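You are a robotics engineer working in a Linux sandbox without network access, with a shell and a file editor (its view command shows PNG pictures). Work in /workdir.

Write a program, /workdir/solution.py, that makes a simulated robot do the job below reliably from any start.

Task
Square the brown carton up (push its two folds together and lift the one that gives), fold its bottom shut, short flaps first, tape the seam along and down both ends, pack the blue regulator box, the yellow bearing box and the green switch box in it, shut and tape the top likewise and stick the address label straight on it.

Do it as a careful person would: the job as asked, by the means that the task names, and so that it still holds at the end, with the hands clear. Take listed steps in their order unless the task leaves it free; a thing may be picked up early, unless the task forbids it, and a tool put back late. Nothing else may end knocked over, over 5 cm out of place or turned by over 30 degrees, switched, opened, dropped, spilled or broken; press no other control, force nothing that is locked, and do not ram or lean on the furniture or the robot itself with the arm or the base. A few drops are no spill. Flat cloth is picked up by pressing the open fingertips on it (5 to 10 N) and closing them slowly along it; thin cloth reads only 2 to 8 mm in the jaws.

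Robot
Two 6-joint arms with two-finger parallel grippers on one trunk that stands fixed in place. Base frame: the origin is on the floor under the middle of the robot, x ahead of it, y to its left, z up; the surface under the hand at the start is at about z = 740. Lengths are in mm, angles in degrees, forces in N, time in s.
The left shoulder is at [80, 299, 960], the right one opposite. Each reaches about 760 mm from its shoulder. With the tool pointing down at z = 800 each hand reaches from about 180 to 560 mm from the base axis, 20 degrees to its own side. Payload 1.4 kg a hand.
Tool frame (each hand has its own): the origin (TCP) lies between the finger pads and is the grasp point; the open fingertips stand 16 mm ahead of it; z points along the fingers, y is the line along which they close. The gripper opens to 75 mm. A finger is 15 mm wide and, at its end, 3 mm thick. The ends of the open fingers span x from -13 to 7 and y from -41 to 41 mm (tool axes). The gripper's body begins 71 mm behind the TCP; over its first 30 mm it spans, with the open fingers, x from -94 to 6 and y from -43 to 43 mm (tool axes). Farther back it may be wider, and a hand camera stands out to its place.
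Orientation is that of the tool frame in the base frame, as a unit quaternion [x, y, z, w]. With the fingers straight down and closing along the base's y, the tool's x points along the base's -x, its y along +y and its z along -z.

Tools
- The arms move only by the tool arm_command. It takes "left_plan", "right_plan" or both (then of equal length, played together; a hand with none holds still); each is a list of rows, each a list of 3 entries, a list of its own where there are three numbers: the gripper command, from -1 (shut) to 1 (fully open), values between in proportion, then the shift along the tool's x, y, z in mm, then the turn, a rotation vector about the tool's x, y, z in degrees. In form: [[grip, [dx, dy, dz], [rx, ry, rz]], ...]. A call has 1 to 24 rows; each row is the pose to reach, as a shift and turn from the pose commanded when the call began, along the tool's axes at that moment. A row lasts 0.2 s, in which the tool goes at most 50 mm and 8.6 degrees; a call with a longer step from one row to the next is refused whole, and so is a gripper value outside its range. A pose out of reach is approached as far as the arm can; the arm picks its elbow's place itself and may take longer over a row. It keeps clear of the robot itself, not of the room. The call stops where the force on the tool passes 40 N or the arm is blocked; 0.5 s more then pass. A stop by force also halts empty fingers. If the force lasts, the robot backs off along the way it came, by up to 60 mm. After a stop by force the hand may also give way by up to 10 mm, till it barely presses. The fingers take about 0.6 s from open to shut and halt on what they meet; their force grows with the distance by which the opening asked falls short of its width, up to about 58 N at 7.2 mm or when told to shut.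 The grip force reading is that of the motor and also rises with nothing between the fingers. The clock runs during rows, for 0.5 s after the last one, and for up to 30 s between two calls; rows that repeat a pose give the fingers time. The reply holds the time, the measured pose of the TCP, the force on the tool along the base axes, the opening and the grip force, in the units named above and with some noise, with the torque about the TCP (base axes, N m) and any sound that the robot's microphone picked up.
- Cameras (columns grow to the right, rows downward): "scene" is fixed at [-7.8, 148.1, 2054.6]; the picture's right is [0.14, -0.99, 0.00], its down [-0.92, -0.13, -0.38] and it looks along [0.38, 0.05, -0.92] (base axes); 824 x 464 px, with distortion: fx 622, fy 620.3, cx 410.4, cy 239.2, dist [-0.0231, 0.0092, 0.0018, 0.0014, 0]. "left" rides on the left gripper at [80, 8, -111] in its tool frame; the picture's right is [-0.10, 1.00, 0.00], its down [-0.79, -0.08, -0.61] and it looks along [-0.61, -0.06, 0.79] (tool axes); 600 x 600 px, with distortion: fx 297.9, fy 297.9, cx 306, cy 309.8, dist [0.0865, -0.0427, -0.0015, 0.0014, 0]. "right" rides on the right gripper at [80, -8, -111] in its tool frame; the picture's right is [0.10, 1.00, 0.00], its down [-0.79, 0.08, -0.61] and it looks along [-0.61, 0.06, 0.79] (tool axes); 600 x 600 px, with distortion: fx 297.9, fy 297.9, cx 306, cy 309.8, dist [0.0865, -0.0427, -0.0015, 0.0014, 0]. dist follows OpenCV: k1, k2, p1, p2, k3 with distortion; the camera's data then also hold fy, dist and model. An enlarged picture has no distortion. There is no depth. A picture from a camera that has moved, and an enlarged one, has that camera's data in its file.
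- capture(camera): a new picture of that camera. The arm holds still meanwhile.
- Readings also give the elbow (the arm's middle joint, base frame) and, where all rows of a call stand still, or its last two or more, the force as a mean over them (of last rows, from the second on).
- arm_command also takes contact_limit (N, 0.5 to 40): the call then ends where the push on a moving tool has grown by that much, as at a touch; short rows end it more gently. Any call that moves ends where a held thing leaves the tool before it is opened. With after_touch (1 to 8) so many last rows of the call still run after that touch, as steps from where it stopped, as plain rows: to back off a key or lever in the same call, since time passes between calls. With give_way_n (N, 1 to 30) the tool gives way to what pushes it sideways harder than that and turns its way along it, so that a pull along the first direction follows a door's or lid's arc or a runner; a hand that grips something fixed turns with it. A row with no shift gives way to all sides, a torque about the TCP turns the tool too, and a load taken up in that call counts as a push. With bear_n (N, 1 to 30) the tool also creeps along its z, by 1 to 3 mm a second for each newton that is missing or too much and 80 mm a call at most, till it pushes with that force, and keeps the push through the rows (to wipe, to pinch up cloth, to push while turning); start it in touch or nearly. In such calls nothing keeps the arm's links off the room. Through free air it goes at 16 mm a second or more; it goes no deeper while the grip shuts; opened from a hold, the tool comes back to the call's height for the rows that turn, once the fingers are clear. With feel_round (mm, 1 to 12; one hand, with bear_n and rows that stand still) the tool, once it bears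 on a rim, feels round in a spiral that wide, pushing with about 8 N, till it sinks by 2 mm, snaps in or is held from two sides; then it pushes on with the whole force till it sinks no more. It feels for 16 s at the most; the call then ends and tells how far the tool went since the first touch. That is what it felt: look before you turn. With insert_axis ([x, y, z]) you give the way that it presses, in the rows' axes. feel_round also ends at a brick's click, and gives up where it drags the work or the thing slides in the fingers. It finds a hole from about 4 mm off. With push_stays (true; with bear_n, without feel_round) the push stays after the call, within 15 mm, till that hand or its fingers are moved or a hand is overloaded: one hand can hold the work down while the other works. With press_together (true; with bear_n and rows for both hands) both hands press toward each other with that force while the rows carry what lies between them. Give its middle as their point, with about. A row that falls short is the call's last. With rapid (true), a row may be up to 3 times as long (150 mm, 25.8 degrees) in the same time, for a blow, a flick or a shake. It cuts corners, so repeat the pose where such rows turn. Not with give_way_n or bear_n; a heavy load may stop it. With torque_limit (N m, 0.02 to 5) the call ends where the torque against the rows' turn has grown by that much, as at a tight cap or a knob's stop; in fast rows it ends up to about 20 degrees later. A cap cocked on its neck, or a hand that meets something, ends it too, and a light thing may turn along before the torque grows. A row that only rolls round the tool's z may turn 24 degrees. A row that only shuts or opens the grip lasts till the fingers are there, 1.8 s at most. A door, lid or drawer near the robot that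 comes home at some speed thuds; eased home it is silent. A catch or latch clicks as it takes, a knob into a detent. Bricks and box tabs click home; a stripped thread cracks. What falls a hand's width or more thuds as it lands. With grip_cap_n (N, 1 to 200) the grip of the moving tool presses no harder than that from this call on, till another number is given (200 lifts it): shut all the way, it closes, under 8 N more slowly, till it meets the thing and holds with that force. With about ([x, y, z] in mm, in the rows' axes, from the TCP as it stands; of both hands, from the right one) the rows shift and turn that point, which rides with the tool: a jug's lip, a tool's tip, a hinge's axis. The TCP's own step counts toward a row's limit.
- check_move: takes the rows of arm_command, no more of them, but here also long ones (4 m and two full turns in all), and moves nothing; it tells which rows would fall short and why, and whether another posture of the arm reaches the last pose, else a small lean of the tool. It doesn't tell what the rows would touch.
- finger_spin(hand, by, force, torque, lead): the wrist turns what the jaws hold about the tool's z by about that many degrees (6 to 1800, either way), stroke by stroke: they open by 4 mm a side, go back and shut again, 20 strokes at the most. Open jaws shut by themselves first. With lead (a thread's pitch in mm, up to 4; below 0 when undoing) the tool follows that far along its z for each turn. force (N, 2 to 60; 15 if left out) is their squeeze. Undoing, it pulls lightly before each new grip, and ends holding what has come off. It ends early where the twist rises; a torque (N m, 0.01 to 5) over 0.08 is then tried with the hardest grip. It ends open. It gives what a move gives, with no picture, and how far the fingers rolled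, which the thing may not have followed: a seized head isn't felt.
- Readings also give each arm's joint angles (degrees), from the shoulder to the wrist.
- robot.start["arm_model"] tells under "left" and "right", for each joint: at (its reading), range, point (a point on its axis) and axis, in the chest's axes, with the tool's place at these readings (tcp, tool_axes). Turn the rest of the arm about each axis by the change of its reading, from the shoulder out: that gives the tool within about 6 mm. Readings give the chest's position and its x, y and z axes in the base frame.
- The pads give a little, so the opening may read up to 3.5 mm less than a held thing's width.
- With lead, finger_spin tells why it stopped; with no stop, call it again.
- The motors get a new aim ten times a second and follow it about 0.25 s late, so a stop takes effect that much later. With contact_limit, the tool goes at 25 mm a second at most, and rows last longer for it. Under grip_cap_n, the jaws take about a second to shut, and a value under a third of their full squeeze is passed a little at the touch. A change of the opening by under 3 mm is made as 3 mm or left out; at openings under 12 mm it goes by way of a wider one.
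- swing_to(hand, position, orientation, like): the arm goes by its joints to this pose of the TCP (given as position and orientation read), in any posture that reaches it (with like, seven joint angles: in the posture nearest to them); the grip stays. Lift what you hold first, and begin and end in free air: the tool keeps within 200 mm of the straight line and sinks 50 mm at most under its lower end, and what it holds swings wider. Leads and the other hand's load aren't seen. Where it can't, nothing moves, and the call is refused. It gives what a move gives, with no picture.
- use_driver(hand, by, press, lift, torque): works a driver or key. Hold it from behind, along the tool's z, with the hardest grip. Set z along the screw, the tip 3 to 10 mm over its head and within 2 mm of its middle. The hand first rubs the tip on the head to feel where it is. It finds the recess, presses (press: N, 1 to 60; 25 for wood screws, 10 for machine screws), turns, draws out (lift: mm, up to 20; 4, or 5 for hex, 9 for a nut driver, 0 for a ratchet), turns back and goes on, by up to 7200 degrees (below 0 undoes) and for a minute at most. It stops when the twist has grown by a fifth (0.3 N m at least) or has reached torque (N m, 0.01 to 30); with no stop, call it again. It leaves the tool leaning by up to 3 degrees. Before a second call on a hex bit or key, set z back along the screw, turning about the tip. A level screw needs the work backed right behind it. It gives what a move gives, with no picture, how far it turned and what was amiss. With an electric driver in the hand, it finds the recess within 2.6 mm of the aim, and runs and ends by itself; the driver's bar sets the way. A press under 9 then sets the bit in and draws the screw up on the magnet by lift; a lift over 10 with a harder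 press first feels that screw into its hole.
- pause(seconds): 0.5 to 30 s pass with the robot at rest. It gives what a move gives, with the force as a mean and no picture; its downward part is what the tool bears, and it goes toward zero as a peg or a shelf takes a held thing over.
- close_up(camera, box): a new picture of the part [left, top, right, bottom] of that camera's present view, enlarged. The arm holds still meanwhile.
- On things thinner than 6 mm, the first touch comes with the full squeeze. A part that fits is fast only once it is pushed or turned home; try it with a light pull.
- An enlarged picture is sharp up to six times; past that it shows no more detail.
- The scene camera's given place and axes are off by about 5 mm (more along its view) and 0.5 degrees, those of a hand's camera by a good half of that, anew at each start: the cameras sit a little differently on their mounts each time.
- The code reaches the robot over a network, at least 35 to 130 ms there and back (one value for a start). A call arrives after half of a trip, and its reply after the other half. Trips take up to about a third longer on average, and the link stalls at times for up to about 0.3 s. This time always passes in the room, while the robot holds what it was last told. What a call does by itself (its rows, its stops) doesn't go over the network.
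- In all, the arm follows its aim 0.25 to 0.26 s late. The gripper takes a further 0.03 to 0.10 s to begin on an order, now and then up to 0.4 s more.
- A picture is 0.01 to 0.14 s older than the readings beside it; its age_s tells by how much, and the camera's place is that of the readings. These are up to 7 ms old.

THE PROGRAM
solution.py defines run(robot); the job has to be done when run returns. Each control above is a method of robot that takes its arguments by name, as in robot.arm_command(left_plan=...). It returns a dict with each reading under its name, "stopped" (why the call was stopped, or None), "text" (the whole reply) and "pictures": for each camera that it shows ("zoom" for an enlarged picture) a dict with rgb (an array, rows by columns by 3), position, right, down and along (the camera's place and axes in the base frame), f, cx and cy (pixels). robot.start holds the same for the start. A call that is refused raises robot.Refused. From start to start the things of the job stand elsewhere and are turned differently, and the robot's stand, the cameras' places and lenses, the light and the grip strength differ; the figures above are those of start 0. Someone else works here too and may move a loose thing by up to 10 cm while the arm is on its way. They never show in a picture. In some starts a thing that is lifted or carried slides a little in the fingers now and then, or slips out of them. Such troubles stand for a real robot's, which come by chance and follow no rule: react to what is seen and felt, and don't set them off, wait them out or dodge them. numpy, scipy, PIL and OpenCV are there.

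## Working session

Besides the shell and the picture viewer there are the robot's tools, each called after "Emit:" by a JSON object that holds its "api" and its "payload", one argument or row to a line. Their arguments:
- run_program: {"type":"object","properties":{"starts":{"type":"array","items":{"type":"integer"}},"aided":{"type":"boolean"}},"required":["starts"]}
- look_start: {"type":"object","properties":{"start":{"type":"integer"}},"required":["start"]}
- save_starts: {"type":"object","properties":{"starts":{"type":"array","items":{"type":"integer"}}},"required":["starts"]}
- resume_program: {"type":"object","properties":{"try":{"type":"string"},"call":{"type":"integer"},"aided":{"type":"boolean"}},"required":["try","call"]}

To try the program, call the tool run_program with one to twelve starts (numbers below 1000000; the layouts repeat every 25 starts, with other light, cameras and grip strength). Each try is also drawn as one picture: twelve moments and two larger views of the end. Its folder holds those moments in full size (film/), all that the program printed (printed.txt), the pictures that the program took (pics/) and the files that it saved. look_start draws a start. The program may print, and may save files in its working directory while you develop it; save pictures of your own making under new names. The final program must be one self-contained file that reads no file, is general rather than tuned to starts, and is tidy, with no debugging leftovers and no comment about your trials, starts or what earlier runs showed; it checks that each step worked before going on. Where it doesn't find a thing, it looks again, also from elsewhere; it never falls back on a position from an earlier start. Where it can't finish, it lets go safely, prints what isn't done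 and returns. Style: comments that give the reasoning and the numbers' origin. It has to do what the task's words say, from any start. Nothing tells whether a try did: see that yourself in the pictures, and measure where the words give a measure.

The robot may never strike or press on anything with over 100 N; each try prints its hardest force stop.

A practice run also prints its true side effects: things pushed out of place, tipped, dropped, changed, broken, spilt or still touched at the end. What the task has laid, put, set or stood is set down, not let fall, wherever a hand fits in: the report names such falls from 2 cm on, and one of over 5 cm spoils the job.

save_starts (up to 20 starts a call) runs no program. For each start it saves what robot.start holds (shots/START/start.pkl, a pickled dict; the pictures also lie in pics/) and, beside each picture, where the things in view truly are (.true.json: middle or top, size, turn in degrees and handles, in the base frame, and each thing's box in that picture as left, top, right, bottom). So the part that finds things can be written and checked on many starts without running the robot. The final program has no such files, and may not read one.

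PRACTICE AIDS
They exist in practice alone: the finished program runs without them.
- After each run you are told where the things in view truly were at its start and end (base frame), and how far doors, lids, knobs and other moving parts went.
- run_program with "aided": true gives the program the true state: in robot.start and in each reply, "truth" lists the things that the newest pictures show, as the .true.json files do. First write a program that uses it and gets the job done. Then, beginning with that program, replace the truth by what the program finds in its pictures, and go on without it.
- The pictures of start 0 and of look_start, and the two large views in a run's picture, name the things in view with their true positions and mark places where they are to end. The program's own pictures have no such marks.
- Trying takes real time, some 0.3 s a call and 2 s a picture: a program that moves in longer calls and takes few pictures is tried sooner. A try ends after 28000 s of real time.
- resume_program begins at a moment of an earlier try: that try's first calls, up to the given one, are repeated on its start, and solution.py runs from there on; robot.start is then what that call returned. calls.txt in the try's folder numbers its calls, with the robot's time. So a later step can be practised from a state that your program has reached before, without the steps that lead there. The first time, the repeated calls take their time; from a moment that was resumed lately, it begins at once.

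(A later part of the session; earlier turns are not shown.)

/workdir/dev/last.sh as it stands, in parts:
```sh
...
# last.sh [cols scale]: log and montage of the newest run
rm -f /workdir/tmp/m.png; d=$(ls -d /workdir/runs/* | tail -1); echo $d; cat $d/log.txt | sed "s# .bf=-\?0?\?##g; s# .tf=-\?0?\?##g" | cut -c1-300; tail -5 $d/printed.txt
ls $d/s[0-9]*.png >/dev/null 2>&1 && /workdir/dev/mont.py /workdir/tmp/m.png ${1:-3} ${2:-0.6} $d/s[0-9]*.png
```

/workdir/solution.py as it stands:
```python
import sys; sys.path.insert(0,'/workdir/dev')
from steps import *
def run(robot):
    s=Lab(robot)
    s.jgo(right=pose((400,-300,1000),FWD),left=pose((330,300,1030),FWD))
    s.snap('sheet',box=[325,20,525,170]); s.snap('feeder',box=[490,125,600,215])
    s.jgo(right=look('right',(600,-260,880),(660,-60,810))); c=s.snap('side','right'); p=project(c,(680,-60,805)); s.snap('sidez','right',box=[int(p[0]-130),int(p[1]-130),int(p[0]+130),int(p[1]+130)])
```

View /workdir/tmp/m.png

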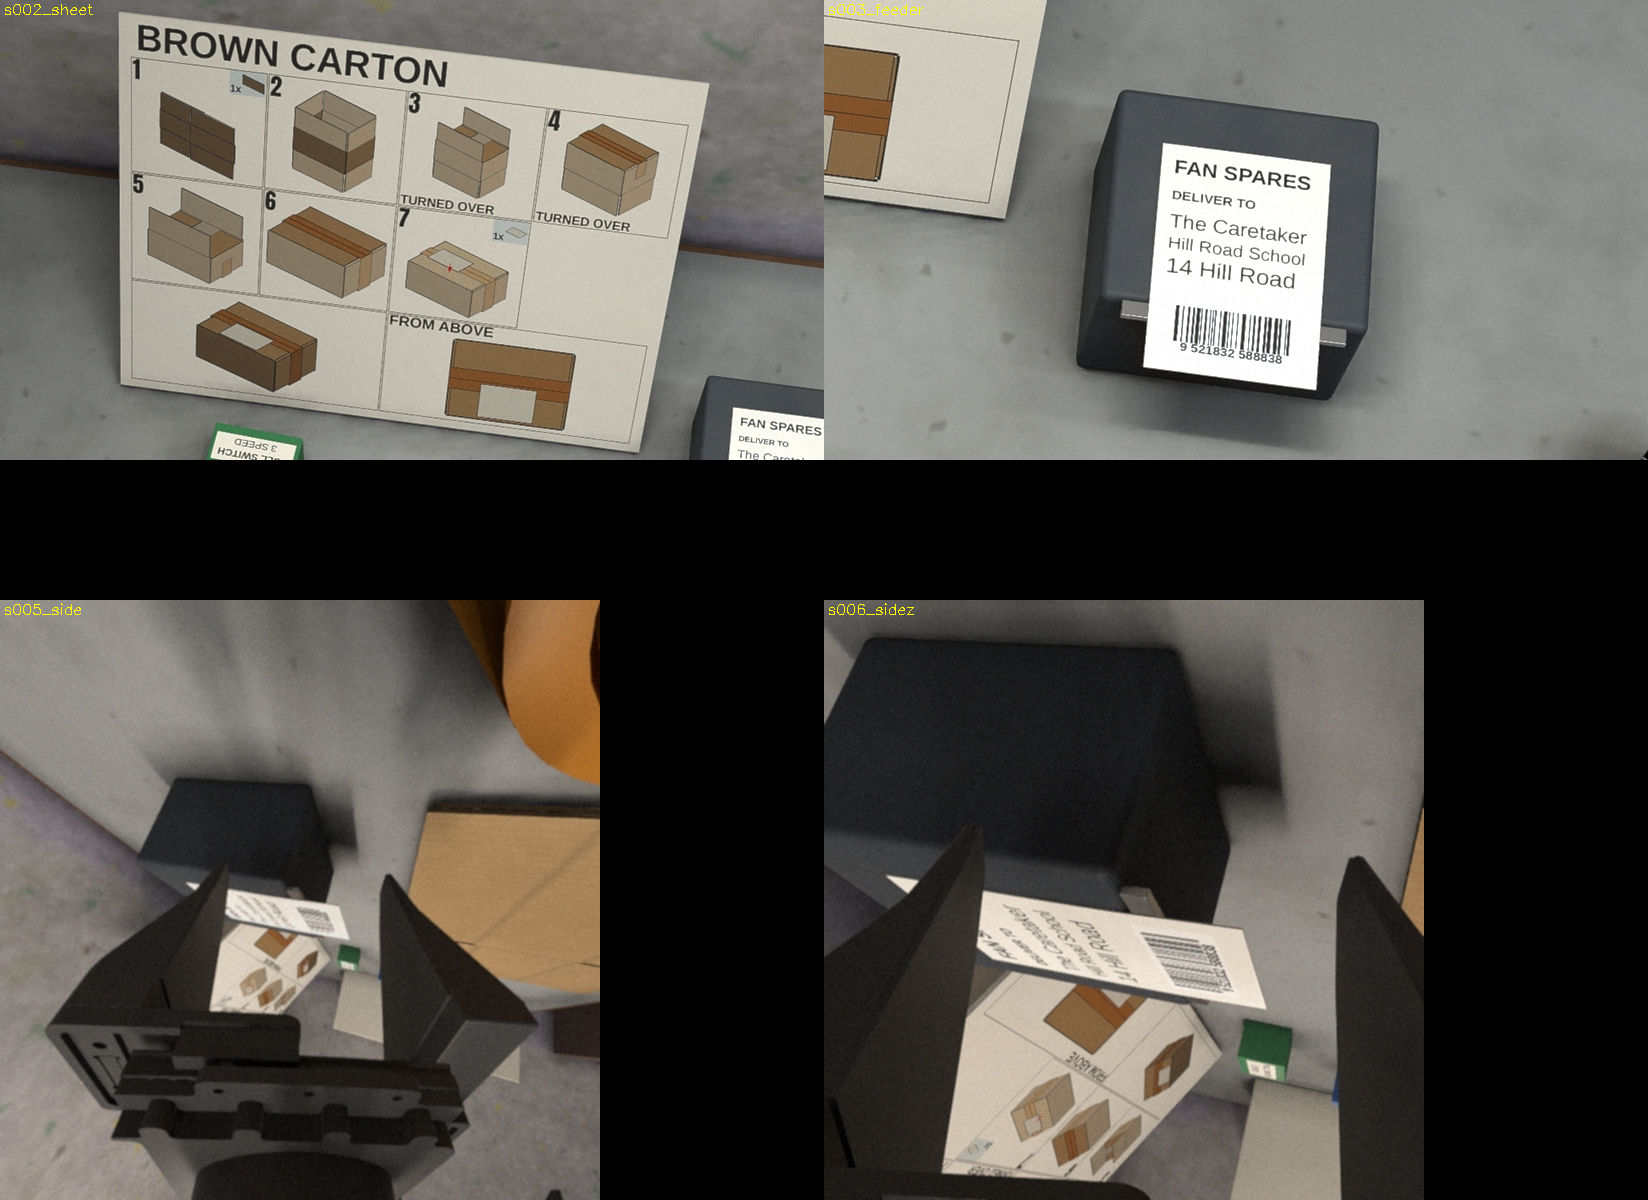

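```bash
cd /workdir; for r in 020 025 031 036 038 046; do echo "== $r"; cat runs/${r}_start0/solution.py | tail -n +3; grep -v "^resumed" runs/${r}_start0/log.txt | sed "s# .bf=-\?0?\?##g; s# .tf=-\?0?\?##g" | cut -c1-175 | head -44; done
```

```text
== 020
def run(robot):
    s=Lab(robot)
    park_gun(s)
    F2=pose((430,50,TZ0)); drag(s,flat_pose(s),F2); s.snap('dragged'); s.carton(); s.p(s.T['red tape gun'])
    F=s.v['F']=flat_pose(s); s.mark('dragged')
    V=square(s,F)
    for ths in ([110,125],[140],[148]):
        s.go(right=[V(t) for t in ths],v=40); s.show(f'{ths[-1]}',['right']); s.call('capture',camera='right'); s.carton()
    s.snap('over',centre=at(F,(0,0,80)),size=350)
    s.go(right=[vpose(F,t,np.interp(t,[90,150],[45,70])) for t in (135,120,105,90)]+[pose((0,-30,40))@vpose(F,85,45)],v=60); s.snap('free',centre=at(F,(0,0,80)),size=350); s.carton()
    s.mark('squared')
9 on: l p[451.4 218.1 765.6] e[ 3.9 -0.8 12. ] r[-0.4 -0.7  0. ] F[3.5 1.1 4.3] o0.0 | r p[448.2  -6.5 766.5] e[ 2.6  2.2 16.1] r[ 1.2 -0.4 -0.3] F[-0.7 -0.8  7.4] o0.0
10 dragged: l p[429.6 109.3 766. ] e[ 8.3 12.6 13.7] r[ 1.4 -1.6  0.3] F[-2.   3.7  4.9] o0.0 | r p[ 427.8 -116.7  765.4] e[ 6.1 14.1  9.2] r[ 3.4 -0.7 -0.2] F[5.  2.7 2.2] o0
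     carton  [390.0, 79.0, 828.0] -91.0 bw=178 lw=2
{'name': 'red tape gun', 'centre': [432.0, -472.0, 769.0], 'size': [307.0, 125.0, 58.0], 'yaw': -93.0, 'tilt': 0, 'foot_top_z': [740.0, 798.0], 'handles': [[420.0, -378.0, 769
MARK dragged call 13 t 24.7
15 down: l p[433.1 214.7 755. ] e[ 2.9 -2.8 13.7] r[-0.8 -0.8  0.1] F[-2.9  0.2  5.9] o0.0 | r p[ 429.7 -225.8  768.1] e[ 3.  -2.2  4.4] r[-0.7 -0.7 -0.3] F[-2.1  0.4  2.5] o3
16 push: l p[433.2 215.  755.1] e[ 3.  -2.5 13.8] r[-0.9 -0.8  0.1] F[-2.2 -0.2  5.3] o0.0 | r p[ 425.6 -181.2  776.5] e[ 2.4 -3.8  0.4] r[-0.7 -0.1 -0.2] F[ 1.7 -1.3 -0.5] o3
     carton  [390.0, 79.0, 828.0] -91.0 bw=178 lw=2
18 15: l p[433.5 216.2 754.9] e[ 3.  -2.9 15. ] r[-1.1 -0.4  0.5] F[-4.8 -0.5  5.9] o0.0 | r p[ 422.5 -174.7  797.2] e[-1.6 -2.3 -5.7] r[-0.3  0.7 -0.3] F[ 5.   0.  -3.5] o30.
     carton  [390.0, 79.0, 828.0] -91.0 bw=178 lw=2 rw=2?
20 40: l p[433.8 217.7 754.2] e[ 2.8 -3.9 17.1] r[-1.4 -0.   0.8] F[-6.9 -0.6  7. ] o0.0 | r p[ 422.1 -145.7  853. ] e[-2.3 -3.4 -7.7] r[-0.7  1.  -0.3] F[ 0.3 -1.5 -1.9] o30.
     carton  [390.0, 79.0, 828.0] -91.0 bw=178 lw=2 rw=2
22 70: l p[435.  219.4 753.6] e[ 3.6 -4.4 20.3] r[-2.1  0.4  1.1] F[1.8 2.7 5.9] o0.0 | r p[422.2 -92.1 888.2] e[-2.4 -1.4 -6.3] r[ 0.1  1.4 -0.2] F[ 0.7  0.  -0.8] o30.1
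     carton  [390.0, 79.0, 828.0] -91.0 bw=178 lw=2 rw=2
24 95: l p[435.  220.4 752.1] e[ 3.6 -4.6 22.3] r[-2.8  0.8  1.7] F[-2.3 -1.6  6.5] o0.0 | r p[423.9 -37.6 892.8] e[ 0.1 -2.3  3.7] r[ 0.6 -0.4  0.2] F[-4.1 -1.7  0.4] o30.1
     carton  [390.0, 79.0, 828.0] -91.0 bw=178 lw=2 rw=2?
MARK V call 28 t 43.2
29 125: r p[426.7  40.1 870.1] e[ 0.8 -1.2  4.6] r[ 0.4 -0.5 -0.2] F[-10.   -6.   -0.2] o30.1
     carton  [390.0, 79.0, 828.0] -91.0 bw=178 lw=2 rw=2?
31 140: r p[429.   71.  845.2] e[ 1.5 -0.8  4.2] r[ 0.5 -0.4 -0. ] F[-5.7 -4.8  0.5] o30.1
     carton  [390.0, 79.0, 828.0] -91.0 bw=178 lw=2 rw=2?
33 148: r p[430.1  82.4 829.3] e[ 1.7 -1.6  4.4] r[ 0.7 -0.1  0.3] F[-8.4 -7.2  0.7] o30.1
     carton  [390.0, 79.0, 828.0] -91.0 bw=178 lw=2 rw=2?
     carton  [390.0, 79.0, 828.0] -91.0 bw=178 lw=2 rw=2?
MARK squared call 38 t 55.6
== 025
def run(robot):
    s=Lab(robot); F=s.v['F']
    square(s,F); F=s.v['F']=flat_pose(s)
    V=overfold(s,F,s.T['left wall']['now']); s.mark('V')
    for ths in ([110,125],[135],[142],[146],[149],[152],[155]):
        s.go(right=[V(t) for t in ths],v=40); peek(s,f"{ths[-1]} {at(s.read('right'),(-3,30,16))}")
        if s.T['left wall']['now']>149.5: break
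    s.snap('over',centre=at(F,(0,0,80)),size=350); F2=flat_pose(s); D=pose(F2[:3,3]-F[:3,3])
    W=[D@V(t,0) for t in (135,120,105,90)]+[D@pose((0,-40,60))@V(85,0)]
    if s.go(right=W,v=60): s.go(right=W[-1],v=60)
    s.snap('free',centre=at(F,(0,0,80)),size=350); s.carton()
    s.mark('squared')
19 P10: r p[ 418.5 -194.6  831.6] e[ -0.6 -36.3 -11.2] r[-7.7  0.7 -3.1] F[ 0.8 -7.6 -1.2] o0.0
     carton  [392.0, 104.0, 848.0] -92.0 bw=178 lw=2
21 P13: r p[ 418.5 -193.3  831.8] e[  1.3 -48.4 -14. ] r[-10.4   0.5  -4.2] F[ -0.8 -11.6   0.2] o0.0
     carton  [392.0, 105.0, 848.0] -92.0 bw=178 lw=2
23 P16: r p[ 418.4 -192.6  832. ] e[  3.5 -60.8 -17.2] r[-13.1   0.1  -5.4] F[  0.2 -12.4   0.4] o0.0
     carton  [392.0, 105.0, 848.0] -92.0 bw=178 lw=2
25 P20: r p[ 418.3 -190.3  832.4] e[  7.3 -75.5 -21.9] r[-16.5  -0.3  -6.8] F[  1.1 -16.    0.7] o0.0
     carton  [393.0, 106.0, 848.0] -92.0 bw=178 lw=2
27 55: r p[ 417.6 -170.2  887.8] e[ -5.4 -57.4   0. ] r[-11.5   1.3  -2.9] F[ -5.9 -13.5   1.4] o0.0
     carton  [394.0, 123.0, 861.0] -92.0 bw=178 lw=2
29 85: r p[422.9 -41.1 911.8] e[ -0.9 -14.1   6.6] r[-2.1 -0.1 -0. ] F[-4.3 -6.   1.4] o0.0
     carton  [390.0, 88.0, 830.0] -91.0 bw=93 lw=87
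31 105: r p[423.9  21.9 902.1] e[ 0.7 -8.7  4.9] r[-1.2 -0.  -0.3] F[-1.5 -1.8  0.7] o0.0
     carton  [391.0, 88.0, 830.0] -91.0 bw=70 lw=110 rw=110?
33 rest: r p[ 418.5 -219.6  901. ] e[-3.  -1.1 -4.9] r[-0.2  0.9 -0.4] F[ 0.1  0.3 -1.6] o0.0
     carton  [390.0, 89.0, 828.0] -91.0 bw=141 lw=39 rw=39
MARK opened call 35 t 53.0
38 V95: r p[420.7   6.9 918.5] e[10.6  8.8 25.7] r[ 4.  -3.4 -0.1] F[-2.3 -1.9  5.2] o60.1
     carton  [391.0, 88.0, 830.0] -91.0 ftf=1 bw=84 lw=96 rw=96?
MARK V call 41 t 64.0
42 125 [431.8 113.8 888.8]: r p[423.4  80.8 891.6] e[ 6.5 14.4 22.8] r[ 4.9 -1.8  0.5] F[-0.4  0.7  3.3] o59.8
     carton  [391.0, 89.0, 828.0] -91.0 ftf=1 bw=54 lw=126 rw=126
44 135 [431.4 130.7 871.4]: r p[423.   97.9 875.6] e[ 4.9 12.7 24. ] r[ 4.8 -1.4  0.4] F[-0.7 -0.5  4.2] o59.8
     carton  [391.0, 87.0, 828.0] -91.0 ftf=1 bw=45 lw=135 rw=135
46 142 [434.6 139.3 870.7]: r p[426.1 106.6 875.5] e[ 7.1  9.  37.4] r[ 4.8 -2.2  0.4] F[-6.8 -8.1  6.4] o59.5
     carton  [396.0, 94.0, 828.0] -91.0 ftf=1 bw=45 lw=135 rw=135
48 146 [438.9 148.1 870.4]: r p[430.2 115.4 875.1] e[10.8 11.8 45.4] r[ 5.6 -2.6  0.3] F[-6.2 -9.5  8.1] o59.5
     carton  [400.0, 102.0, 828.0] -91.0 ftf=1 bw=45 lw=135 rw=135
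50 149 [439.5 149.4 870.1]: r p[430.8 116.8 875.1] e[11.1  9.3 52. ] r[ 5.5 -2.5  0.2] F[-7.  -9.9 10. ] o59.5
     carton  [401.0, 103.0, 828.0] -91.0 ftf=1 bw=45 lw=135 rw=135
52 152 [441.8 152.2 870. ]: r p[433.  119.6 874.8] e[13.3 10.1 59.1] r[ 6.  -2.8  0.2] F[-6.  -8.4 13.1] o59.5
     carton  [404.0, 105.0, 828.0] -91.0 ftf=1 bw=45 lw=135 rw=135
54 155 [442.  152.5 869.6]: r p[433.2 119.9 874.4] e[13.6 10.1 66.7] r[ 5.9 -2.8  0.2] F[-1.  -4.6 15.3] o59.5
     carton  [404.0, 105.0, 828.0] -91.0 ftf=1 bw=45 lw=135 rw=135
     carton  [405.0, 103.0, 828.0] -91.0 ftf=1 bw=89 lw=91 rw=91
MARK squared call 60 t 80.9
== 031
def run(robot):
    s=Lab(robot); K=pose((449,103,828),rot(Z,-1))
    s.go(right=pose((350,-260,980),DOWN))
    stand(s,K,(420,10),15); S=s.v['S']=standing(s); s.p(S); s.snap('free',centre=S[:3,3],size=450)
    s.mark('standing')
    sp=lambda a,r=62:{k:short_pose(S,k,a,r) for k in SIDES}
    s.jgo(**sp(-30),gl=.6,gr=.6)
    for a in (15,30,45):
        s.go(**both([sp(a-15),sp(a)]),v=40); s.show(f'{a}'); s.snap(f'{a}',centre=S[:3,3],size=450); body(s)
    if s.T['left bottom flap']['now']<15: return
    for peak in (90,110,130):
        s.go(**both([sp(a) for a in np.linspace(45,peak,5)]),v=60); s.show(f'{peak}'); s.snap(f'{peak}',centre=S[:3,3],size=450); body(s)
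        s.call('pause',seconds=3)
        s.go(**both([sp(a) for a in np.linspace(peak,30,5)]),v=100); eye(s,'rest')
    s.go(**sp(-30)); s.snap('free',centre=S[:3,3],size=450); body(s)
    s.mark('short')
64 shut: l p[359.6 141.1 956.6] e[-0.6  1.5  1.1] r[ 0.8 -1.1  0.8] F[ 0.  -0.3 -2.1] o2.8
66 62: l p[ 361.3   35.5 1046.1] e[ 0.3  5.1 12.1] r[ 0.7 -2.2 -0.2] F[-2.7  4.7  0.7] o2.8
     body  brown c[276.0, -3.0, 857.0]63/-74.0 back wa[430.0, 17.0, 935.0]/ left wa[320.0, 124.0, 896.0]/ right w[386.0, -110.0, 896.0]/ bbf=7 bw=98 lw=82 rw=82
69 90: l p[493.2  68.  988.6] e[-0.8  1.9  5.8] r[ 0.1 -1.1  0.2] F[-4.6  4.  -2.6] o37.8
     body  brown c[335.0, 14.0, 876.0]89/-74.0 back wa[507.0, 39.0, 879.0]/ left wa[388.0, 144.0, 878.0]/ right w[455.0, -91.0, 878.0]/ bbf=2 bw=98 lw=82 rw=82
     body  brown c[334.0, 25.0, 876.0]90/-74.0 back wa[506.0, 48.0, 876.0]/ left wa[387.0, 154.0, 876.0]/ right w[454.0, -81.0, 876.0]/ bbf=1 lbf=-1 bw=98 lw=82 rw=82
[[  1.   -0.3   0.  418. ]
 [  0.3   1.    0.   48. ]
 [  0.    0.    1.  927. ]
 [  0.    0.    0.    1. ]]
MARK standing call 75 t 109.2
77 15: l p[381.3 174.  984.5] e[-1.8  4.3 -1.6] r[0.4 0.1 0.3] F[-3.3  1.6 -1.6] o59.8 | r p[453.7 -80.3 983.2] e[ 1.8 -6.3 -2.7] r[-0.5  0.1 -0.6] F[ 0. -2. -1.] o59.5
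     body  brown c[340.0, 24.0, 876.0]90/-69.0 back wa[509.0, 64.0, 876.0]/ left wa[381.0, 158.0, 876.0]/ right w[469.0, -69.0, 876.0]/ bbf=1 lbf=3 rbf=2 ftf=1 bw=98 lw=82 rw=
79 30: l p[385.5 155.8 982.2] e[-3.   4.9 -3.3] r[0.6 0.4 0.5] F[-2.8  1.4 -1.2] o59.8 | r p[446.9 -61.9 984.8] e[ 1.7 -6.3 -0.3] r[-0.5 -0.6 -0.7] F[ 1.8 -2.9  0.1] o59.5
     body  brown c[328.0, 21.0, 876.0]90/-45.0 back wa[497.0, 59.0, 876.0]/ left wa[328.0, 128.0, 876.0]/ right w[497.0, -47.0, 876.0]/ fbf=-1 lbf=4 rbf=4 bw=122 lw=58 rw=58
81 45: l p[390.4 138.6 977.8] e[-3.   4.9 -2.9] r[0.6 0.5 0.2] F[-6.8  3.1 -2.7] o59.8 | r p[443.4 -44.5 982.4] e[ 3.9 -5.9  2.1] r[-0.1 -1.2 -0.6] F[-5.7 -4.3 -1.3] o59.5
     body  brown c[309.0, 11.0, 876.0]90/-30.0 back wa[475.0, 57.0, 876.0]/ left wa[287.0, 96.0, 876.0]/ right w[497.0, -27.0, 876.0]/ bbf=-1 fbf=-1 lbf=3 rbf=3 bw=136 lw=44 r
== 036
def run(robot):
    s=Lab(robot); W=walls(s); S=s.v['S']
    s.go(left=pose((330,300,1020),FWD),right=pose((400,-230,1020),FWD),gl=-1,gr=-1)
    fold_short(s,W); s.snap('short',centre=S[:3,3],size=450); s.mark('short')
     body  brown c[334.0, 25.0, 876.0]90/-74.0 bbf=1 lbf=-1 bw=98 lw=82 rw=82
80 45: l p[397.1  96.1 991.5] e[13.1 -1.2 27.8] r[-2.  -6.5  0.1] F[-4.3  2.7  3. ] o0.0 | r p[ 447.6  -20.  1001.5] e[11.4  4.6 39. ] r[ 4.2 -7.1  0.8] F[-2.9 -1.9  6.1] o0.0
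     body  brown c[336.0, 25.0, 876.0]90/-74.0 bbf=-4 fbf=-3 lbf=35 rbf=38 bw=98 lw=82 rw=82
       [99.5 48.1 -7.3] [108.6  44.9   7.3]
82 90: l p[397.9  63.8 927. ] e[ 19.5 -19.2  31.6] r[-5.  -7.6 -2.3] F[ 0.  -3.4  3.1] o0.0 | r p[423.4   7.  910.5] e[-4.4 18.2 18.7] r[ 5.1 -1.2  2.8] F[-1.2  4.3  2.2] o0.0
     body  brown c[324.0, 22.0, 876.0]90/-77.0 bbf=-2 fbf=-1 lbf=86 rbf=105 ftf=4 bw=92 lw=88 rw=88
       [106.1  90.8  -0.6] [107.9  99.7 -17. ]
84 120: l p[389.6  88.8 869. ] e[ 23.6 -27.2  23.2] r[-6.9 -6.8 -2.3] F[-1.8 -2.6  2.3] o0.0 | r p[426.4 -11.3 881.2] e[-0.9 35.9 39.3] r[ 8.7 -2.5  3.7] F[-5.6  4.1  7.8] o0.
     body  brown c[320.0, 33.0, 876.0]90/-79.0 bbf=-1 fbf=-1 lbf=125 rbf=134 btf=2 bw=93 lw=87 rw=87
       [100.7 129.4   4.6] [ 99.9 121.  -16.6]
86 135: l p[381.1 112.6 845.9] e[ 20.7 -28.5  13.8] r[-6.2 -5.6 -2.6] F[ 1.  -6.   1.4] o0.0 | r p[429.7 -20.2 872.8] e[-0.3 53.4 44.3] r[11.5 -3.   4.3] F[-7.6  5.7  9.5] o0.
     body  brown c[320.0, 31.0, 877.0]90/-77.0 bbf=-1 fbf=-1 lbf=150 rbf=144 btf=4 ftf=-1 bw=94 lw=86 rw=86
       [102.9 150.5  10.3] [ 97.  129.5 -14.6]
88 150: l p[389.9 115.2 844.5] e[ 33.3 -51.1  23.7] r[-8.8 -8.9 -5.6] F[  3.  -15.2   4.6] o0.0 | r p[439.4 -20.5 871.4] e[ 3.9 80.8 52.5] r[14.1 -6.2  7.9] F[-4.2 16.2 13.1] 
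     body  brown c[327.0, 33.0, 876.0]90/-77.0 bbf=-1 lbf=150 rbf=144 btf=9 ftf=-6 bw=94 lw=86 rw=86
       [103.3 151.3   1. ] [ 96.7 130.5  -4.6]
91 held 3: l p[390.9 115.3 844.6] e[ 34.3 -51.   23.8] r[-9.  -9.1 -5.6] F[  3.9 -14.5   3.9] o0.0 | r p[439.9 -20.3 871.4] e[ 4.4 81.  52.5] r[14.2 -6.3  7.9] F[-3.9 16.1 12.
     body  brown c[327.0, 33.0, 876.0]90/-78.0 bbf=-1 lbf=150 rbf=144 btf=9 ftf=-6 bw=94 lw=86 rw=86
93 rest: l p[397.7  78.  973.6] e[ 0.3 -1.3 -2.7] r[ 0.6  0.  -0.4] F[ 2.8 -1.   1.7] o0.0 | r p[443.   -5.  970.3] e[-0.8  1.1 -6. ] r[-0.7  0.6 -0.1] F[6.8 2.5 0.1] o0.0
     body  brown c[330.0, 28.0, 876.0]90/-78.0 bbf=-1 fbf=-1 lbf=89 rbf=86 btf=2 bw=92 lw=88 rw=88
95 rest: l p[397.6  78.2 973.5] e[ 0.2 -1.1 -2.8] r[ 0.5  0.1 -0.4] F[ 2.3 -1.2  0.5] o0.0 | r p[442.9  -5.  970.1] e[-0.9  1.1 -6.2] r[-0.7  0.6 -0.1] F[ 3.1  1.4 -0.1] o0.0
     body  brown c[330.0, 28.0, 876.0]90/-78.0 bbf=-1 fbf=-1 lbf=89 rbf=86 btf=2 bw=92 lw=88 rw=88
98 held 10: l p[392.  116.4 853.6] e[ 35.4 -49.9  32.8] r[-9.9 -9.7 -5.2] F[  0.3 -11.2   8.3] o0.0 | r p[449.5 -24.2 878.7] e[14.  77.1 59.8] r[15.4 -7.8  7.3] F[-3.1 11.7 14
     body  brown c[334.0, 32.0, 876.0]90/-78.0 bbf=-1 lbf=147 rbf=141 btf=7 ftf=-6 bw=93 lw=87 rw=87
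100 rest: l p[397.7  77.7 974.4] e[ 0.3 -1.6 -1.9] r[ 0.5  0.1 -0.2] F[ 2.8 -1.8 -1.2] o0.0 | r p[444.   -6.8 971.8] e[ 0.2 -0.7 -4.5] r[-0.7  0.4  0.1] F[ 4.   0.3 -0.9] o0.0
     body  brown c[330.0, 28.0, 876.0]90/-78.0 bbf=-1 fbf=-1 lbf=89 rbf=86 btf=2 bw=92 lw=88 rw=88
102 rest: l p[397.9  78.2 974.3] e[ 0.5 -1.1 -2. ] r[ 0.5  0.1 -0.2] F[ 2.  -1.1 -0.1] o0.0 | r p[444.   -7.  971.7] e[ 0.2 -0.9 -4.6] r[-0.8  0.3 -0.1] F[3.3 1.4 0.1] o0.0
     body  brown c[330.0, 28.0, 876.0]90/-78.0 bbf=-1 fbf=-1 lbf=89 rbf=86 btf=2 bw=92 lw=88 rw=88
105 held 30: l p[392.7 115.8 854.3] e[ 36.1 -50.5  33.5] r[-10.   -9.9  -4.8] F[  1.1 -10.8   8.8] o0.0 | r p[450.2 -25.2 878.5] e[14.7 76.1 59.6] r[15.2 -7.9  7.1] F[-2.6 11.
     body  brown c[336.0, 31.0, 876.0]90/-78.0 bbf=-1 lbf=147 rbf=141 btf=7 ftf=-6 bw=93 lw=87 rw=87
107 rest: l p[398.1  77.9 974.3] e[ 0.7 -1.4 -2. ] r[ 0.3  0.1 -0.2] F[ 2.3 -1.5  1.1] o0.0 | r p[443.3  -5.3 972.3] e[-0.5  0.8 -4. ] r[-0.4  0.3  0. ] F[3.4 0.9 0. ] o0.0
     body  brown c[331.0, 28.0, 876.0]90/-79.0 bbf=-1 fbf=-1 lbf=89 rbf=86 btf=2 bw=92 lw=88 rw=88
109 rest: l p[398.   78.  974.2] e[ 0.6 -1.3 -2.1] r[ 0.3  0.1 -0.2] F[ 2.6 -1.4  0.3] o0.0 | r p[443.3  -5.5 972.3] e[-0.5  0.6 -4. ] r[-0.4  0.3  0. ] F[3.1 1.4 0.2] o0.0
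     body  brown c[331.0, 28.0, 876.0]90/-79.0 bbf=-1 fbf=-1 lbf=89 rbf=86 btf=2 bw=92 lw=88 rw=88
MARK short call 113 t 204.5
== 038
def run(robot):
    s=Lab(robot); S=s.v['S']; k='left'
    s.go(right=[s.shift('right',(0,-60,40)),pose((400,-260,1000),FWD)],left=s.shift('left',(0,60,40)))
    for name,back in (('front',False),('back',True)):
        W=walls(s)
        N=lambda a,f=1,up=0: sweep(k,*W[name],a,f,up,-20,1.15,back)
        s.go(left=[N(0,0,45),N(0,0,15)]); s.go(left=[N(0,0,-5),N(0)],v=40); eye(s,'on',(k,))
        for aa in ((5,10,15,20),(30,40),(50,60,70,80,90)):
            s.go(left=[N(a) for a in aa],v=50); eye(s,f'{aa[-1]}',(k,))
        s.snap(name,centre=S[:3,3],size=450)
        s.go(left=[N(a,0,10) for a in (80,60,40)]+[N(30,0,50)])
    s.go(left=pose((330,260,1020),FWD)); s.snap('free',centre=S[:3,3],size=450); body(s)
    s.mark('long')
     body  brown c[331.0, 28.0, 876.0]90/-79.0 bbf=-1 fbf=-1 lbf=89 rbf=86 btf=2 bw=92 lw=88 rw=88
117 on: l p[ 335.2   29.2 1011.5] e[ 20.6 -27.1  69.3] r[-15.6  -9.3   2.7] F[ 0.3  1.8 11.5] o0.0
     body  brown c[330.0, 28.0, 876.0]90/-79.0 bbf=-1 fbf=-1 lbf=89 rbf=86 btf=2 bw=92 lw=88 rw=88
119 20: l p[ 359.6   34.3 1009.7] e[ 15.8 -20.   57.6] r[-11.3  -8.6   2.1] F[-2.8  1.7  9.7] o0.0
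     body  brown c[333.0, 28.0, 876.0]90/-79.0 bbf=-1 fbf=12 lbf=89 rbf=86 btf=3 ftf=-1 bw=92 lw=88 rw=88
121 40: l p[ 385.1   37.8 1002. ] e[ 16.9 -18.   54.8] r[-9.5 -8.7  1.9] F[-3.4  1.4  7.5] o0.0
     body  brown c[337.0, 27.0, 876.0]90/-79.0 bbf=-1 fbf=27 lbf=89 rbf=86 btf=6 ftf=-3 bw=92 lw=88 rw=88
123 90: l p[408.4  51.7 926.4] e[ 25.4 -17.9  46.9] r[-5.9 -9.1  1.5] F[-3.7  3.8  8.3] o0.0
     body  brown c[315.0, 30.0, 876.0]90/-78.0 bbf=-1 fbf=90 lbf=90 rbf=90 btf=4 ftf=2 bw=92 lw=88 rw=88
     body  brown c[315.0, 29.0, 876.0]90/-78.0 bbf=-1 fbf=47 lbf=89 rbf=86 btf=2 ftf=2 bw=92 lw=88 rw=88
   !! 129 stopped in row 18 (left hand): the arm was blocked (hand on something outside); the commanded pose is now the measured one
129 on: l p[ 492.5   57.2 1019.3] e[ 0.2 -3.  -0. ] r[-0.9 -0.7  0.3] F[-1.6 -0.4  0.3] o0.0
     body  brown c[316.0, 29.0, 876.0]90/-78.0 bbf=-1 fbf=47 lbf=89 rbf=86 btf=2 ftf=1 bw=92 lw=88 rw=88
   !! 131 stopped in row 18 (left hand): the arm was blocked (hand on something outside); the commanded pose is now the measured one
131 20: l p[ 474.3   53.1 1020.8] e[0. 0. 0.] r[0. 0. 0.] F[-0.9  0.5 -0.1] o0.0
     body  brown c[304.0, 26.0, 876.0]90/-78.0 fbf=47 lbf=89 rbf=86 btf=-1 ftf=2 bw=92 lw=88 rw=88
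133 40: l p[ 449.    52.6 1012.5] e[ 35.9 -13.   66.7] r[ -8.  -12.3   2.4] F[ 5.6 -0.1 10.6] o0.0
     body  brown c[301.0, 25.0, 876.0]90/-78.0 bbf=13 fbf=47 lbf=89 rbf=86 btf=-3 ftf=4 bw=92 lw=88 rw=88
135 90: l p[405.4  46.5 938.4] e[ 31.6 -18.7  51.9] r[ -6.6 -10.4   1.7] F[ 2.4 -0.1 11.2] o0.0
     body  brown c[291.0, 23.0, 875.0]90/-79.0 bbf=86 fbf=67 lbf=90 rbf=90 btf=-1 ftf=9 bw=90 lw=90 rw=90
     body  brown c[289.0, 22.0, 876.0]90/-79.0 bbf=43 fbf=47 lbf=89 rbf=87 bw=90 lw=90 rw=90
MARK long call 141 t 246.0
== 046
def run(robot):
    s=Lab(robot); S=top(s); D=pose((0,0,-50))
    slide(s,S@D,pose((425,-50,S[2,3]),rot(Z,17))@D); s.go(right=pose((400,-300,1000),FWD)); S=top(s); s.p(S); s.mark('slid')
    hold_shut(s,S); take_gun(s,grasp(1,-34,-5,8)); S=top(s)
    def step(tag,L,v=40,pic=False):
        s.go(right=[gun_at(s,S,*a) for a in L],v=v); s.show(tag,['right']); s.p('      roller',roller(s,S))
        if pic: s.snap(tag,centre=at(S,(0,40,-20)),size=360); body(s)
    s.jgo(right=gun_at(s,S,-175,20,-15)); d=gun_true(s); s.v['H']=pose(-(s.read('right')@inv(s.v['H']))[:3,:3].T@d)@s.v['H']; gun_true(s)
    s.mark('ready')
    step('near',[(-160,-65,-15)],80)
    step('touch',[(-135,-65,-15),(-134,-65,-15,(-2,0))],30)
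    step('up',[(-134,-10,-15,(-2,0))],40)
    step('over',[(-133,4,-10,(-1,1)),(-123,11,-5,(0,3)),(-105,11,0,(0,5)),(-30,11,5,(0,5))],40)
    s.go(left=[holder(S,80,0,0),holder(S,100,50,0)],v=50)
    s.jgo(left=pose((250,500,1000),rot(Z,40)@FWD)); S=top(s)
    step('end',[(20,11,25,(0,5)),(90,11,48,(0,5))],50)
    s.mark('end')
    step('edge',[(120,11,52,(0,4)),(137,6,52,(0,1))],30)
    step('down',[(137,-10,52,(1,0)),(135,-35,52,(2,0))],30)
    step('down',[(135,-65,52,(2,0))],30,True)
    s.mark('down')
    for lam in (45,38,30,22): step('cut',[(135,-65,lam,(2,0))],30)
    step('off',[(190,-55,20),(190,60,20),(-100,80,0)],100,True)
    S=top(s); drop_gun(s); ends(s,S); s.mark('taped')
     body  brown c[289.0, 22.0, 876.0]90/-79.0 bbf=43 fbf=47 lbf=89 rbf=87 bw=90 lw=90 rw=90
145 clamped: l p[330.2 169.2 889. ] e[-10.4   9.1  -3.8] r[ 2.2  2.5 -0.6] F[-0.1  1.8 -1.5] o0.0 | r p[385.9 -88.5 893. ] e[ 0.6 -2.3  2.5] r[-0.6 -0.8 -0.1] F[1.5 0.2 1.1] o
146 slid: l p[365.5  79.  885.2] e[-15.5  14.6 -13.4] r[ 3.1  3.6 -0.3] F[-3.7  4.5  0.2] o0.0 | r p[ 447.2 -173.5  888.7] e[ 0.3 -4.1 -0.1] r[-1.4 -1.1 -0.4] F[-5.3  0.7 -0.9
     body  brown c[338.0, -69.0, 876.0]90/-73.0 bbf=43 fbf=47 lbf=89 rbf=87 ftf=1 bw=90 lw=90 rw=90
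[[  1.   -0.3   0.  421.5]
 [  0.3   1.    0.  -44.5]
 [ -0.    0.    1.  928.5]
 [  0.    0.    0.    1. ]]
MARK slid call 151 t 259.3
   margin left -3 [ 397.2   36.  1034. ] [ 38.   39.3  37.7  90.7  81.4 -34.2]
```

```bash
cd /workdir; cat dev/t_cal.py dev/t_cal2.py; cd dev; python t_cal2.py 2>&1 | tail -30
```

```text
from lab import *
from scipy.optimize import least_squares
from scipy.ndimage import map_coordinates,gaussian_filter
import sys
d=pickle.load(open('/workdir/runs/008_start0/s002_carton.pkl','rb'))
pts={'Ltop':(266,736,746),'Ltop2':(576,776,752),'Btop':(590,772,753),'Btop2':(1038,832,753),'Bw':(1036,988,753),'Bw2':(1024,1183,753),'Bb':(1005,1350,753),'Bb2':(523,1281,753),'Lb':(510,1270,752),'Lb2':(178,1225,747),'Fb':(177,1234,743),'Lw':(199,1061,747),'Lw2':(231,884,747)}
for k,(u,v,z) in pts.items(): print(k,on_plane(d['cam'],(u/1.5,(v-690)/1.5),z),end='; ')
print()
def brown(im):
    f=gaussian_filter(im.astype(float),(.7,.7,0))+3
    return (f[...,0]-f[...,2])/(f.sum(-1))
def outline(C):
    # x along tube, y along length, relative to the front wall's middle
    E=[((137,-287,13.5),(137,-53,13.5)),((137,-287,13.5),(53,-287,13.5)),((-53,-287,13.5),(-137,-287,13.5)),((-45,-290,13.5),(45,-290,13.5)),((-137,-287,13.5),(-137,-53,13.5)),
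       ((137,-40,3.5),(137,117,3.5)),((-137,-40,3.5),(-137,117,3.5)),((133,117,7.5),(50,117,7.5)),((-133,117,7.5),(-50,117,7.5))]
    P,N=[],[]
    for a,b in E:
        a,b=np.array(a,float),np.array(b,float); n=np.cross(unit(b-a),Z); n*=np.sign(n@((a+b)/2-[0,-85,0]))
        for t in np.linspace(.08,.92,int(np.linalg.norm(b-a)/8)): P.append(a+(b-a)*t); N.append(n)
    return at(C,P),np.array(N)@C[:3,:3].T
def moved(cam,x):
    R=Rot.from_rotvec(np.radians(x[3:])).as_matrix()
    return dict(cam,position=cam['position']+x[:3],**{k:R@cam[k] for k in('right','down','along')})
def fit(cam,im,C,prior=(15,6)):
    B=brown(im); G=im.astype(float).mean(-1); P,N=outline(C); x=np.zeros(6)
    for rng in (45,25,12,6,4):
        c=moved(cam,x); u=project(c,P); n=project(c,P+N)-u; t=project(c,P+np.cross(N,Z))-u; t/=np.linalg.norm(t,axis=1)[:,None]; n=n-(n*t).sum(1)[:,None]*t; n/=np.linalg.norm(n,axis=1)[:,None]
        s=np.arange(-rng-3,rng+3.1,.5); S=u[:,None]+n[:,None]*s[None,:,None]
        b=map_coordinates(B,[S[...,1],S[...,0]],order=1,cval=np.nan); g=map_coordinates(G,[S[...,1],S[...,0]],order=1)
        sc=np.nan_to_num(b[:,:-12]-b[:,12:],nan=-1); sc[(g[:,12:]<55)|(b[:,:-12]<.09)|(b[:,:-12]>.26)]=-1
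        i=sc.argmax(1); ok=sc.max(1)>.07; k=np.arange(len(i))
        off=np.zeros(len(i))
        for j in k[ok]:
            w=b[j,i[j]:i[j]+13]; w=(w-w[-1])/(w[0]-w[-1]); off[j]=s[i[j]]+.5*(np.clip(w,0,1).sum()-.5)
        Q=u+n*off[:,None]
        if ok.sum()<20: return None
        f=lambda x: np.r_[((project(moved(cam,x),P[ok])-Q[ok])*n[ok]).sum(1),x[:3]/prior[0],x[3:]/prior[1]]
        r=least_squares(f,x,loss='cauchy',f_scale=max(rng/8,.7)); x=r.x
    return x,ok.sum(),np.median(np.abs(r.fun)),np.sqrt(np.diag(np.linalg.inv(r.jac.T@r.jac))),(at(inv(C),P[ok]),Q[ok],n[ok],cam,C,r.jac.T@r.jac)
if __name__=='__main__':
  out=[]
  for run,C in (('008_start0',pose((455,175,740))),('008_start11',pose((449,219,740),rot(Z,17)))):
    for f in sorted(glob.glob(f'/workdir/runs/{run}/s*_cal.pkl')):
        d=pickle.load(open(f,'rb')); im=cv2.imread(f[:-3]+'png')[...,::-1]; cam=d['cam']
        side=min(SIDES,key=lambda k:np.linalg.norm(cam['position']-d['r'][k+'_position']))
        r=fit(cam,im,C)
        if r is None: print('none'); continue
        x,n,e,sd,Q=r; T=pose(d['r'][side+'_position'],Rot.from_quat(d['r'][side+'_orientation']).as_matrix())
        R=Rot.from_rotvec(np.radians(x[3:])).as_matrix(); Tt=pose(cam['position']+x[:3]+R@(T[:3,3]-cam['position']),R@T[:3,:3])
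        q=np.delete(d['r'][side+'_joint angles'],2); dq=ik(side,Tt)-ik(side,T) if ik(side,Tt) is not None else None
        print(run[-2:],side[0],n,f'{e:.1f}',f'sd{sd[:3].max():.1f}','dTCP',Tt[:3,3]-T[:3,3],'rtool',T[:3,:3].T@x[3:],'dq',dq,'q',np.round(q).astype(int))
        out.append((run,side,q,T,Tt,sd,d['r'][side+'_ft_force'],n,e,Q))
  pickle.dump(out,open('/workdir/tmp/cal.pkl','wb'))
from lab import *
from scipy.optimize import least_squares
out=pickle.load(open('/workdir/tmp/cal.pkl','rb'))
def X6(x): return pose(x[:3],Rot.from_rotvec(np.radians(x[3:6])).as_matrix())
def camT(c): return pose(c['position'],np.column_stack([c['right'],c['down'],c['along']]))
def withT(c,T): return dict(c,position=T[:3,3],right=T[:3,0],down=T[:3,1],along=T[:3,2])
def grav(side,q):
    def U(q):
        T,S,E,P,W=fk(side,q,True); return 9.81e-3*(1.3*(S[2]+E[2])/2+1.0*(E[2]+P[2])/2+.45*P[2]+.4*W[2]+.65*at(T,(-40,0,-100))[2])
    return np.array([(U(q+np.eye(6)[i]*.1)-U(q))/np.radians(.1) for i in range(6)])
for run in ('008_start0','008_start11'):
  for side in SIDES:
    D=[o for o in out if o[0]==run and o[1]==side]
    G=[grav(side,o[2]) for o in D]
    from kin import fk
    TAU=[]
    for o in D:
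        J=np.array([(fk(side,o[2]+np.eye(6)[i]*.1)[:3,3]-fk(side,o[2])[:3,3])/np.radians(.1)/1000 for i in range(6)]); TAU.append(J@o[6])
    for name,sig in (('toolrot',[0]*6+[3,3,3,5,5,5]+[0]*6+[0]*6+[0]*3),('joint',[4]*6+[2,2,2,.3,.3,.3]+[0]*6+[0]*6+[0]*3),('joint+tool',[4]*6+[5,5,5,4,4,4]+[0]*6+[0]*6+[0]*3),('joint+sag',[4]*6+[2,2,2,.3,.3,.3]+[0,.5,.5,1,1,1]+[0]*6+[0]*3),('j+t+sag',[4]*6+[5,5,5,4,4,4]+[0,.5,.5,1,1,1]+[0]*6+[0]*3),('j+t+sag+gain',[4]*6+[5,5,5,4,4,4]+[0,.5,.5,1,1,1]+[2]*6+[0]*3),('j+t+sag+fr',[4]*6+[5,5,5,4,4,4]+[0,.5,.5,1,1,1]+[0]*6+[1]*3)):
        sig=np.array(sig+[.5,.5,.5,.1,.1,.3]+[2,2],float); act=sig>0
        def res(y,per=False):
            x=np.zeros(len(sig)); x[act]=y*sig[act]; R=[]
            for o,g,tau in zip(D,G,TAU):
                P,Q,n,cam,C,H=o[-1]; q=o[2]; T=o[3]; dq=x[:6]-x[12:18]*g+x[18:24]*np.radians(q-[20,10,90,60,80,0])+np.r_[x[24:27]*tau[:3],0,0,0]
                Tt=fk(side,q+dq)@inv(fk(side,q))@T@X6(x[6:12]); c=withT(cam,Tt@inv(T)@camT(cam))
                P=P.copy(); P[:,0]+=np.sign(P[:,0])*x[33]*(np.abs(P[:,0])>130); P[:,1]=(P[:,1]+85)*(1+x[34]/205)-85
                R.append(((project(c,at(C@X6(x[27:33]),P))-Q)*n).sum(1))
            if per: return R,x
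            return np.r_[np.concatenate(R)/3,y]
        r=least_squares(res,np.zeros(act.sum()),loss='soft_l1'); R,x=res(r.x,True)
        print(run[-2:],side[0],f'{name:13s} med {np.median(np.abs(np.concatenate(R))):.2f}','dq',x[:6],'tool',x[6:12],'sag',np.round(x[13:18]*10),'gain',x[18:24] if sig[18] else x[24:27] if sig[24] else '',x[33:])
t0 l toolrot       med 1.80 dq [0. 0. 0. 0. 0. 0.] tool [-0.5  0.5 -9.6 -1.  -0.5 -1.7] sag [0. 0. 0. 0. 0.] gain  [-2.9 -3.7]
t0 l joint         med 0.58 dq [ 0.  -1.   1.1 -2.2  0.1  0.6] tool [ 0.9  3.9 -3.8 -0.2 -0.3 -0.1] sag [0. 0. 0. 0. 0.] gain  [0.8 1.9]
t0 l joint+tool    med 0.59 dq [ 0.  -1.1  1.2 -2.3  0.1 -1.8] tool [ 1.2  2.  -4.1 -0.2 -0.4 -2.5] sag [0. 0. 0. 0. 0.] gain  [0.8 1.9]
t0 l joint+sag     med 0.41 dq [ 0.4 -2.6  2.1 -2.7  0.2  0.5] tool [-1.   4.6 -1.3 -0.  -0.2 -0. ] sag [1. 0. 8. 7. 0.] gain  [-0.6 -0.3]
t0 l j+t+sag       med 0.41 dq [ 0.4 -2.6  2.1 -2.7  0.2 -1.1] tool [-0.8  3.4 -1.5 -0.  -0.2 -1.7] sag [1. 0. 8. 6. 1.] gain  [-0.6 -0.2]
t0 l j+t+sag+gain  med 0.38 dq [ 0.4 -1.7  1.4 -2.5  0.2 -1.3] tool [-0.9  3.6 -0.6  0.  -0.2 -1.8] sag [-0.  1.  7.  8.  1.] gain [ 0.   1.3  0.1 -0.3 -0.  -0.1] [-0.5 -0.2]
t0 l j+t+sag+fr    med 0.39 dq [ 0.4 -2.6  2.  -2.7  0.2 -1.1] tool [-0.9  3.5 -1.5 -0.  -0.2 -1.7] sag [1. 0. 7. 7. 1.] gain [ 0.1 -0.   0. ] [-0.6 -0.2]
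t0 r toolrot       med 2.44 dq [0. 0. 0. 0. 0. 0.] tool [  2.9  -1.1 -10.5  -0.7  -0.7   2. ] sag [0. 0. 0. 0. 0.] gain  [4.5 7.9]
t0 r joint         med 0.68 dq [-1.9  0.3  0.3  1.9 -2.5  2.4] tool [-4.8 -0.8 -0.6 -0.3  0.4 -0. ] sag [0. 0. 0. 0. 0.] gain  [0.8 1.1]
t0 r joint+tool    med 0.68 dq [-2.   0.3  0.3  1.9 -2.5  3.8] tool [-5.  -1.9 -0.6 -0.4  0.4 -1.4] sag [0. 0. 0. 0. 0.] gain  [0.8 1.1]
t0 r joint+sag     med 0.68 dq [-1.9  0.2  0.9  1.8 -2.4  2.5] tool [-4.7 -0.8  0.1 -0.3  0.4 -0. ] sag [ 0. -1.  2. -1.  1.] gain  [0.7 0.9]
t0 r j+t+sag       med 0.69 dq [-1.9  0.2  0.7  1.8 -2.4  3.6] tool [-5.1 -1.8  0.3 -0.4  0.4 -1.1] sag [ 0. -1.  2. -1.  1.] gain  [0.6 0.8]
t0 r j+t+sag+gain  med 0.44 dq [-2.   0.2 -0.8  3.6 -2.7  3.4] tool [-2.6 -1.9  3.5 -0.4  0.3 -1.1] sag [ 0. -2.  5. 45.  1.] gain [-0.4  0.5  0.7 -0.1  0.8  0. ] [1.8 2.4]
t0 r j+t+sag+fr    med 0.58 dq [-1.9  0.2  2.9  1.2 -2.4  3. ] tool [-4.2 -0.5  0.5 -0.3  0.3 -0.6] sag [ 0. -4.  6. -3.  1.] gain [ 0.2  0.  -0. ] [0.4 0.7]
11 l toolrot       med 0.95 dq [0. 0. 0. 0. 0. 0.] tool [-1.   7.8  3.1  1.   0.4  1. ] sag [0. 0. 0. 0. 0.] gain  [2.7 4.2]
11 l joint         med 0.58 dq [-0.  -0.2 -0.2  0.8  0.6 -1.6] tool [ 1.4  2.3 -1.9  0.5 -0.1 -0. ] sag [0. 0. 0. 0. 0.] gain  [2.4 4.3]
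11 l joint+tool    med 0.59 dq [-0.  -0.2 -0.2  0.8  0.6 -0. ] tool [ 1.5  3.9 -2.2  0.6 -0.1  1.5] sag [0. 0. 0. 0. 0.] gain  [2.5 4.5]
11 l joint+sag     med 0.58 dq [-0.  -1.1  0.9  1.   0.5 -1.7] tool [ 0.6  2.5 -1.   0.6 -0.  -0. ] sag [ 1. -2.  4. -1. -0.] gain  [2.1 3.7]
11 l j+t+sag       med 0.58 dq [-0.  -1.2  0.9  1.   0.5 -0.3] tool [ 0.5  4.  -1.2  0.6 -0.   1.4] sag [ 1. -2.  4. -1. -0.] gain  [2.2 3.9]
11 l j+t+sag+gain  med 0.53 dq [ 0.  -0.8  0.1  1.9  0.5 -0.6] tool [ 1.3  3.8 -0.8  0.7 -0.2  0.8] sag [ 2. -4.  4. 15.  0.] gain [-0.3 -1.1  0.2 -0.8  0.6 -0. ] [2.  3.9]
11 l j+t+sag+fr    med 0.55 dq [ 0.1 -1.4  0.6  1.2  0.6  0. ] tool [ 1.2  4.6 -1.8  0.7 -0.   1.7] sag [ 1. -2.  5. -0. -0.] gain [ 0.1  0.  -0.1] [2.7 4.8]
11 r toolrot       med 1.92 dq [0. 0. 0. 0. 0. 0.] tool [ 11.8   0.9 -19.6   0.4  -2.2   0.6] sag [0. 0. 0. 0. 0.] gain  [4.1 8.5]
11 r joint         med 0.66 dq [-0.8  1.2 -0.6  0.1 -1.9  0.2] tool [-1.   0.3 -9.2  0.1 -0.4 -0. ] sag [0. 0. 0. 0. 0.] gain  [ 0.1 -0.8]
11 r joint+tool    med 0.67 dq [-0.8  1.3 -0.6  0.1 -1.9  0.7] tool [-0.8  0.1 -9.6  0.1 -0.4 -0.5] sag [0. 0. 0. 0. 0.] gain  [ 0.1 -0.6]
11 r joint+sag     med 0.70 dq [-0.9  0.7  0.3 -0.  -2.   0.3] tool [ -1.3   0.5 -10.3   0.1  -0.3  -0. ] sag [ 0. -1. -0.  1.  1.] gain  [0.4 0. ]
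11 r j+t+sag       med 0.71 dq [-0.9  0.8  0.4 -0.1 -2.   1. ] tool [ -1.3   0.2 -11.5   0.2  -0.3  -0.7] sag [ 0. -1. -1. -0.  1.] gain  [0.5 0.3]
11 r j+t+sag+gain  med 0.68 dq [-0.7  1.  -0.2  0.4 -2.2  0.8] tool [-1.4  0.4 -8.9  0.1 -0.3 -0.7] sag [ 0. -1. -2. 35.  1.] gain [-0.7 -0.5 -0.3 -0.6  0.7  0. ] [-0.3 -0.8]
11 r j+t+sag+fr    med 0.65 dq [-0.9  0.3  2.3 -0.6 -2.   1.2] tool [ -1.2   0.1 -11.2   0.1  -0.3  -1. ] sag [ 1. -3.  3.  1.  2.] gain [ 0.2  0.1 -0.1] [0.6 0.3]
```

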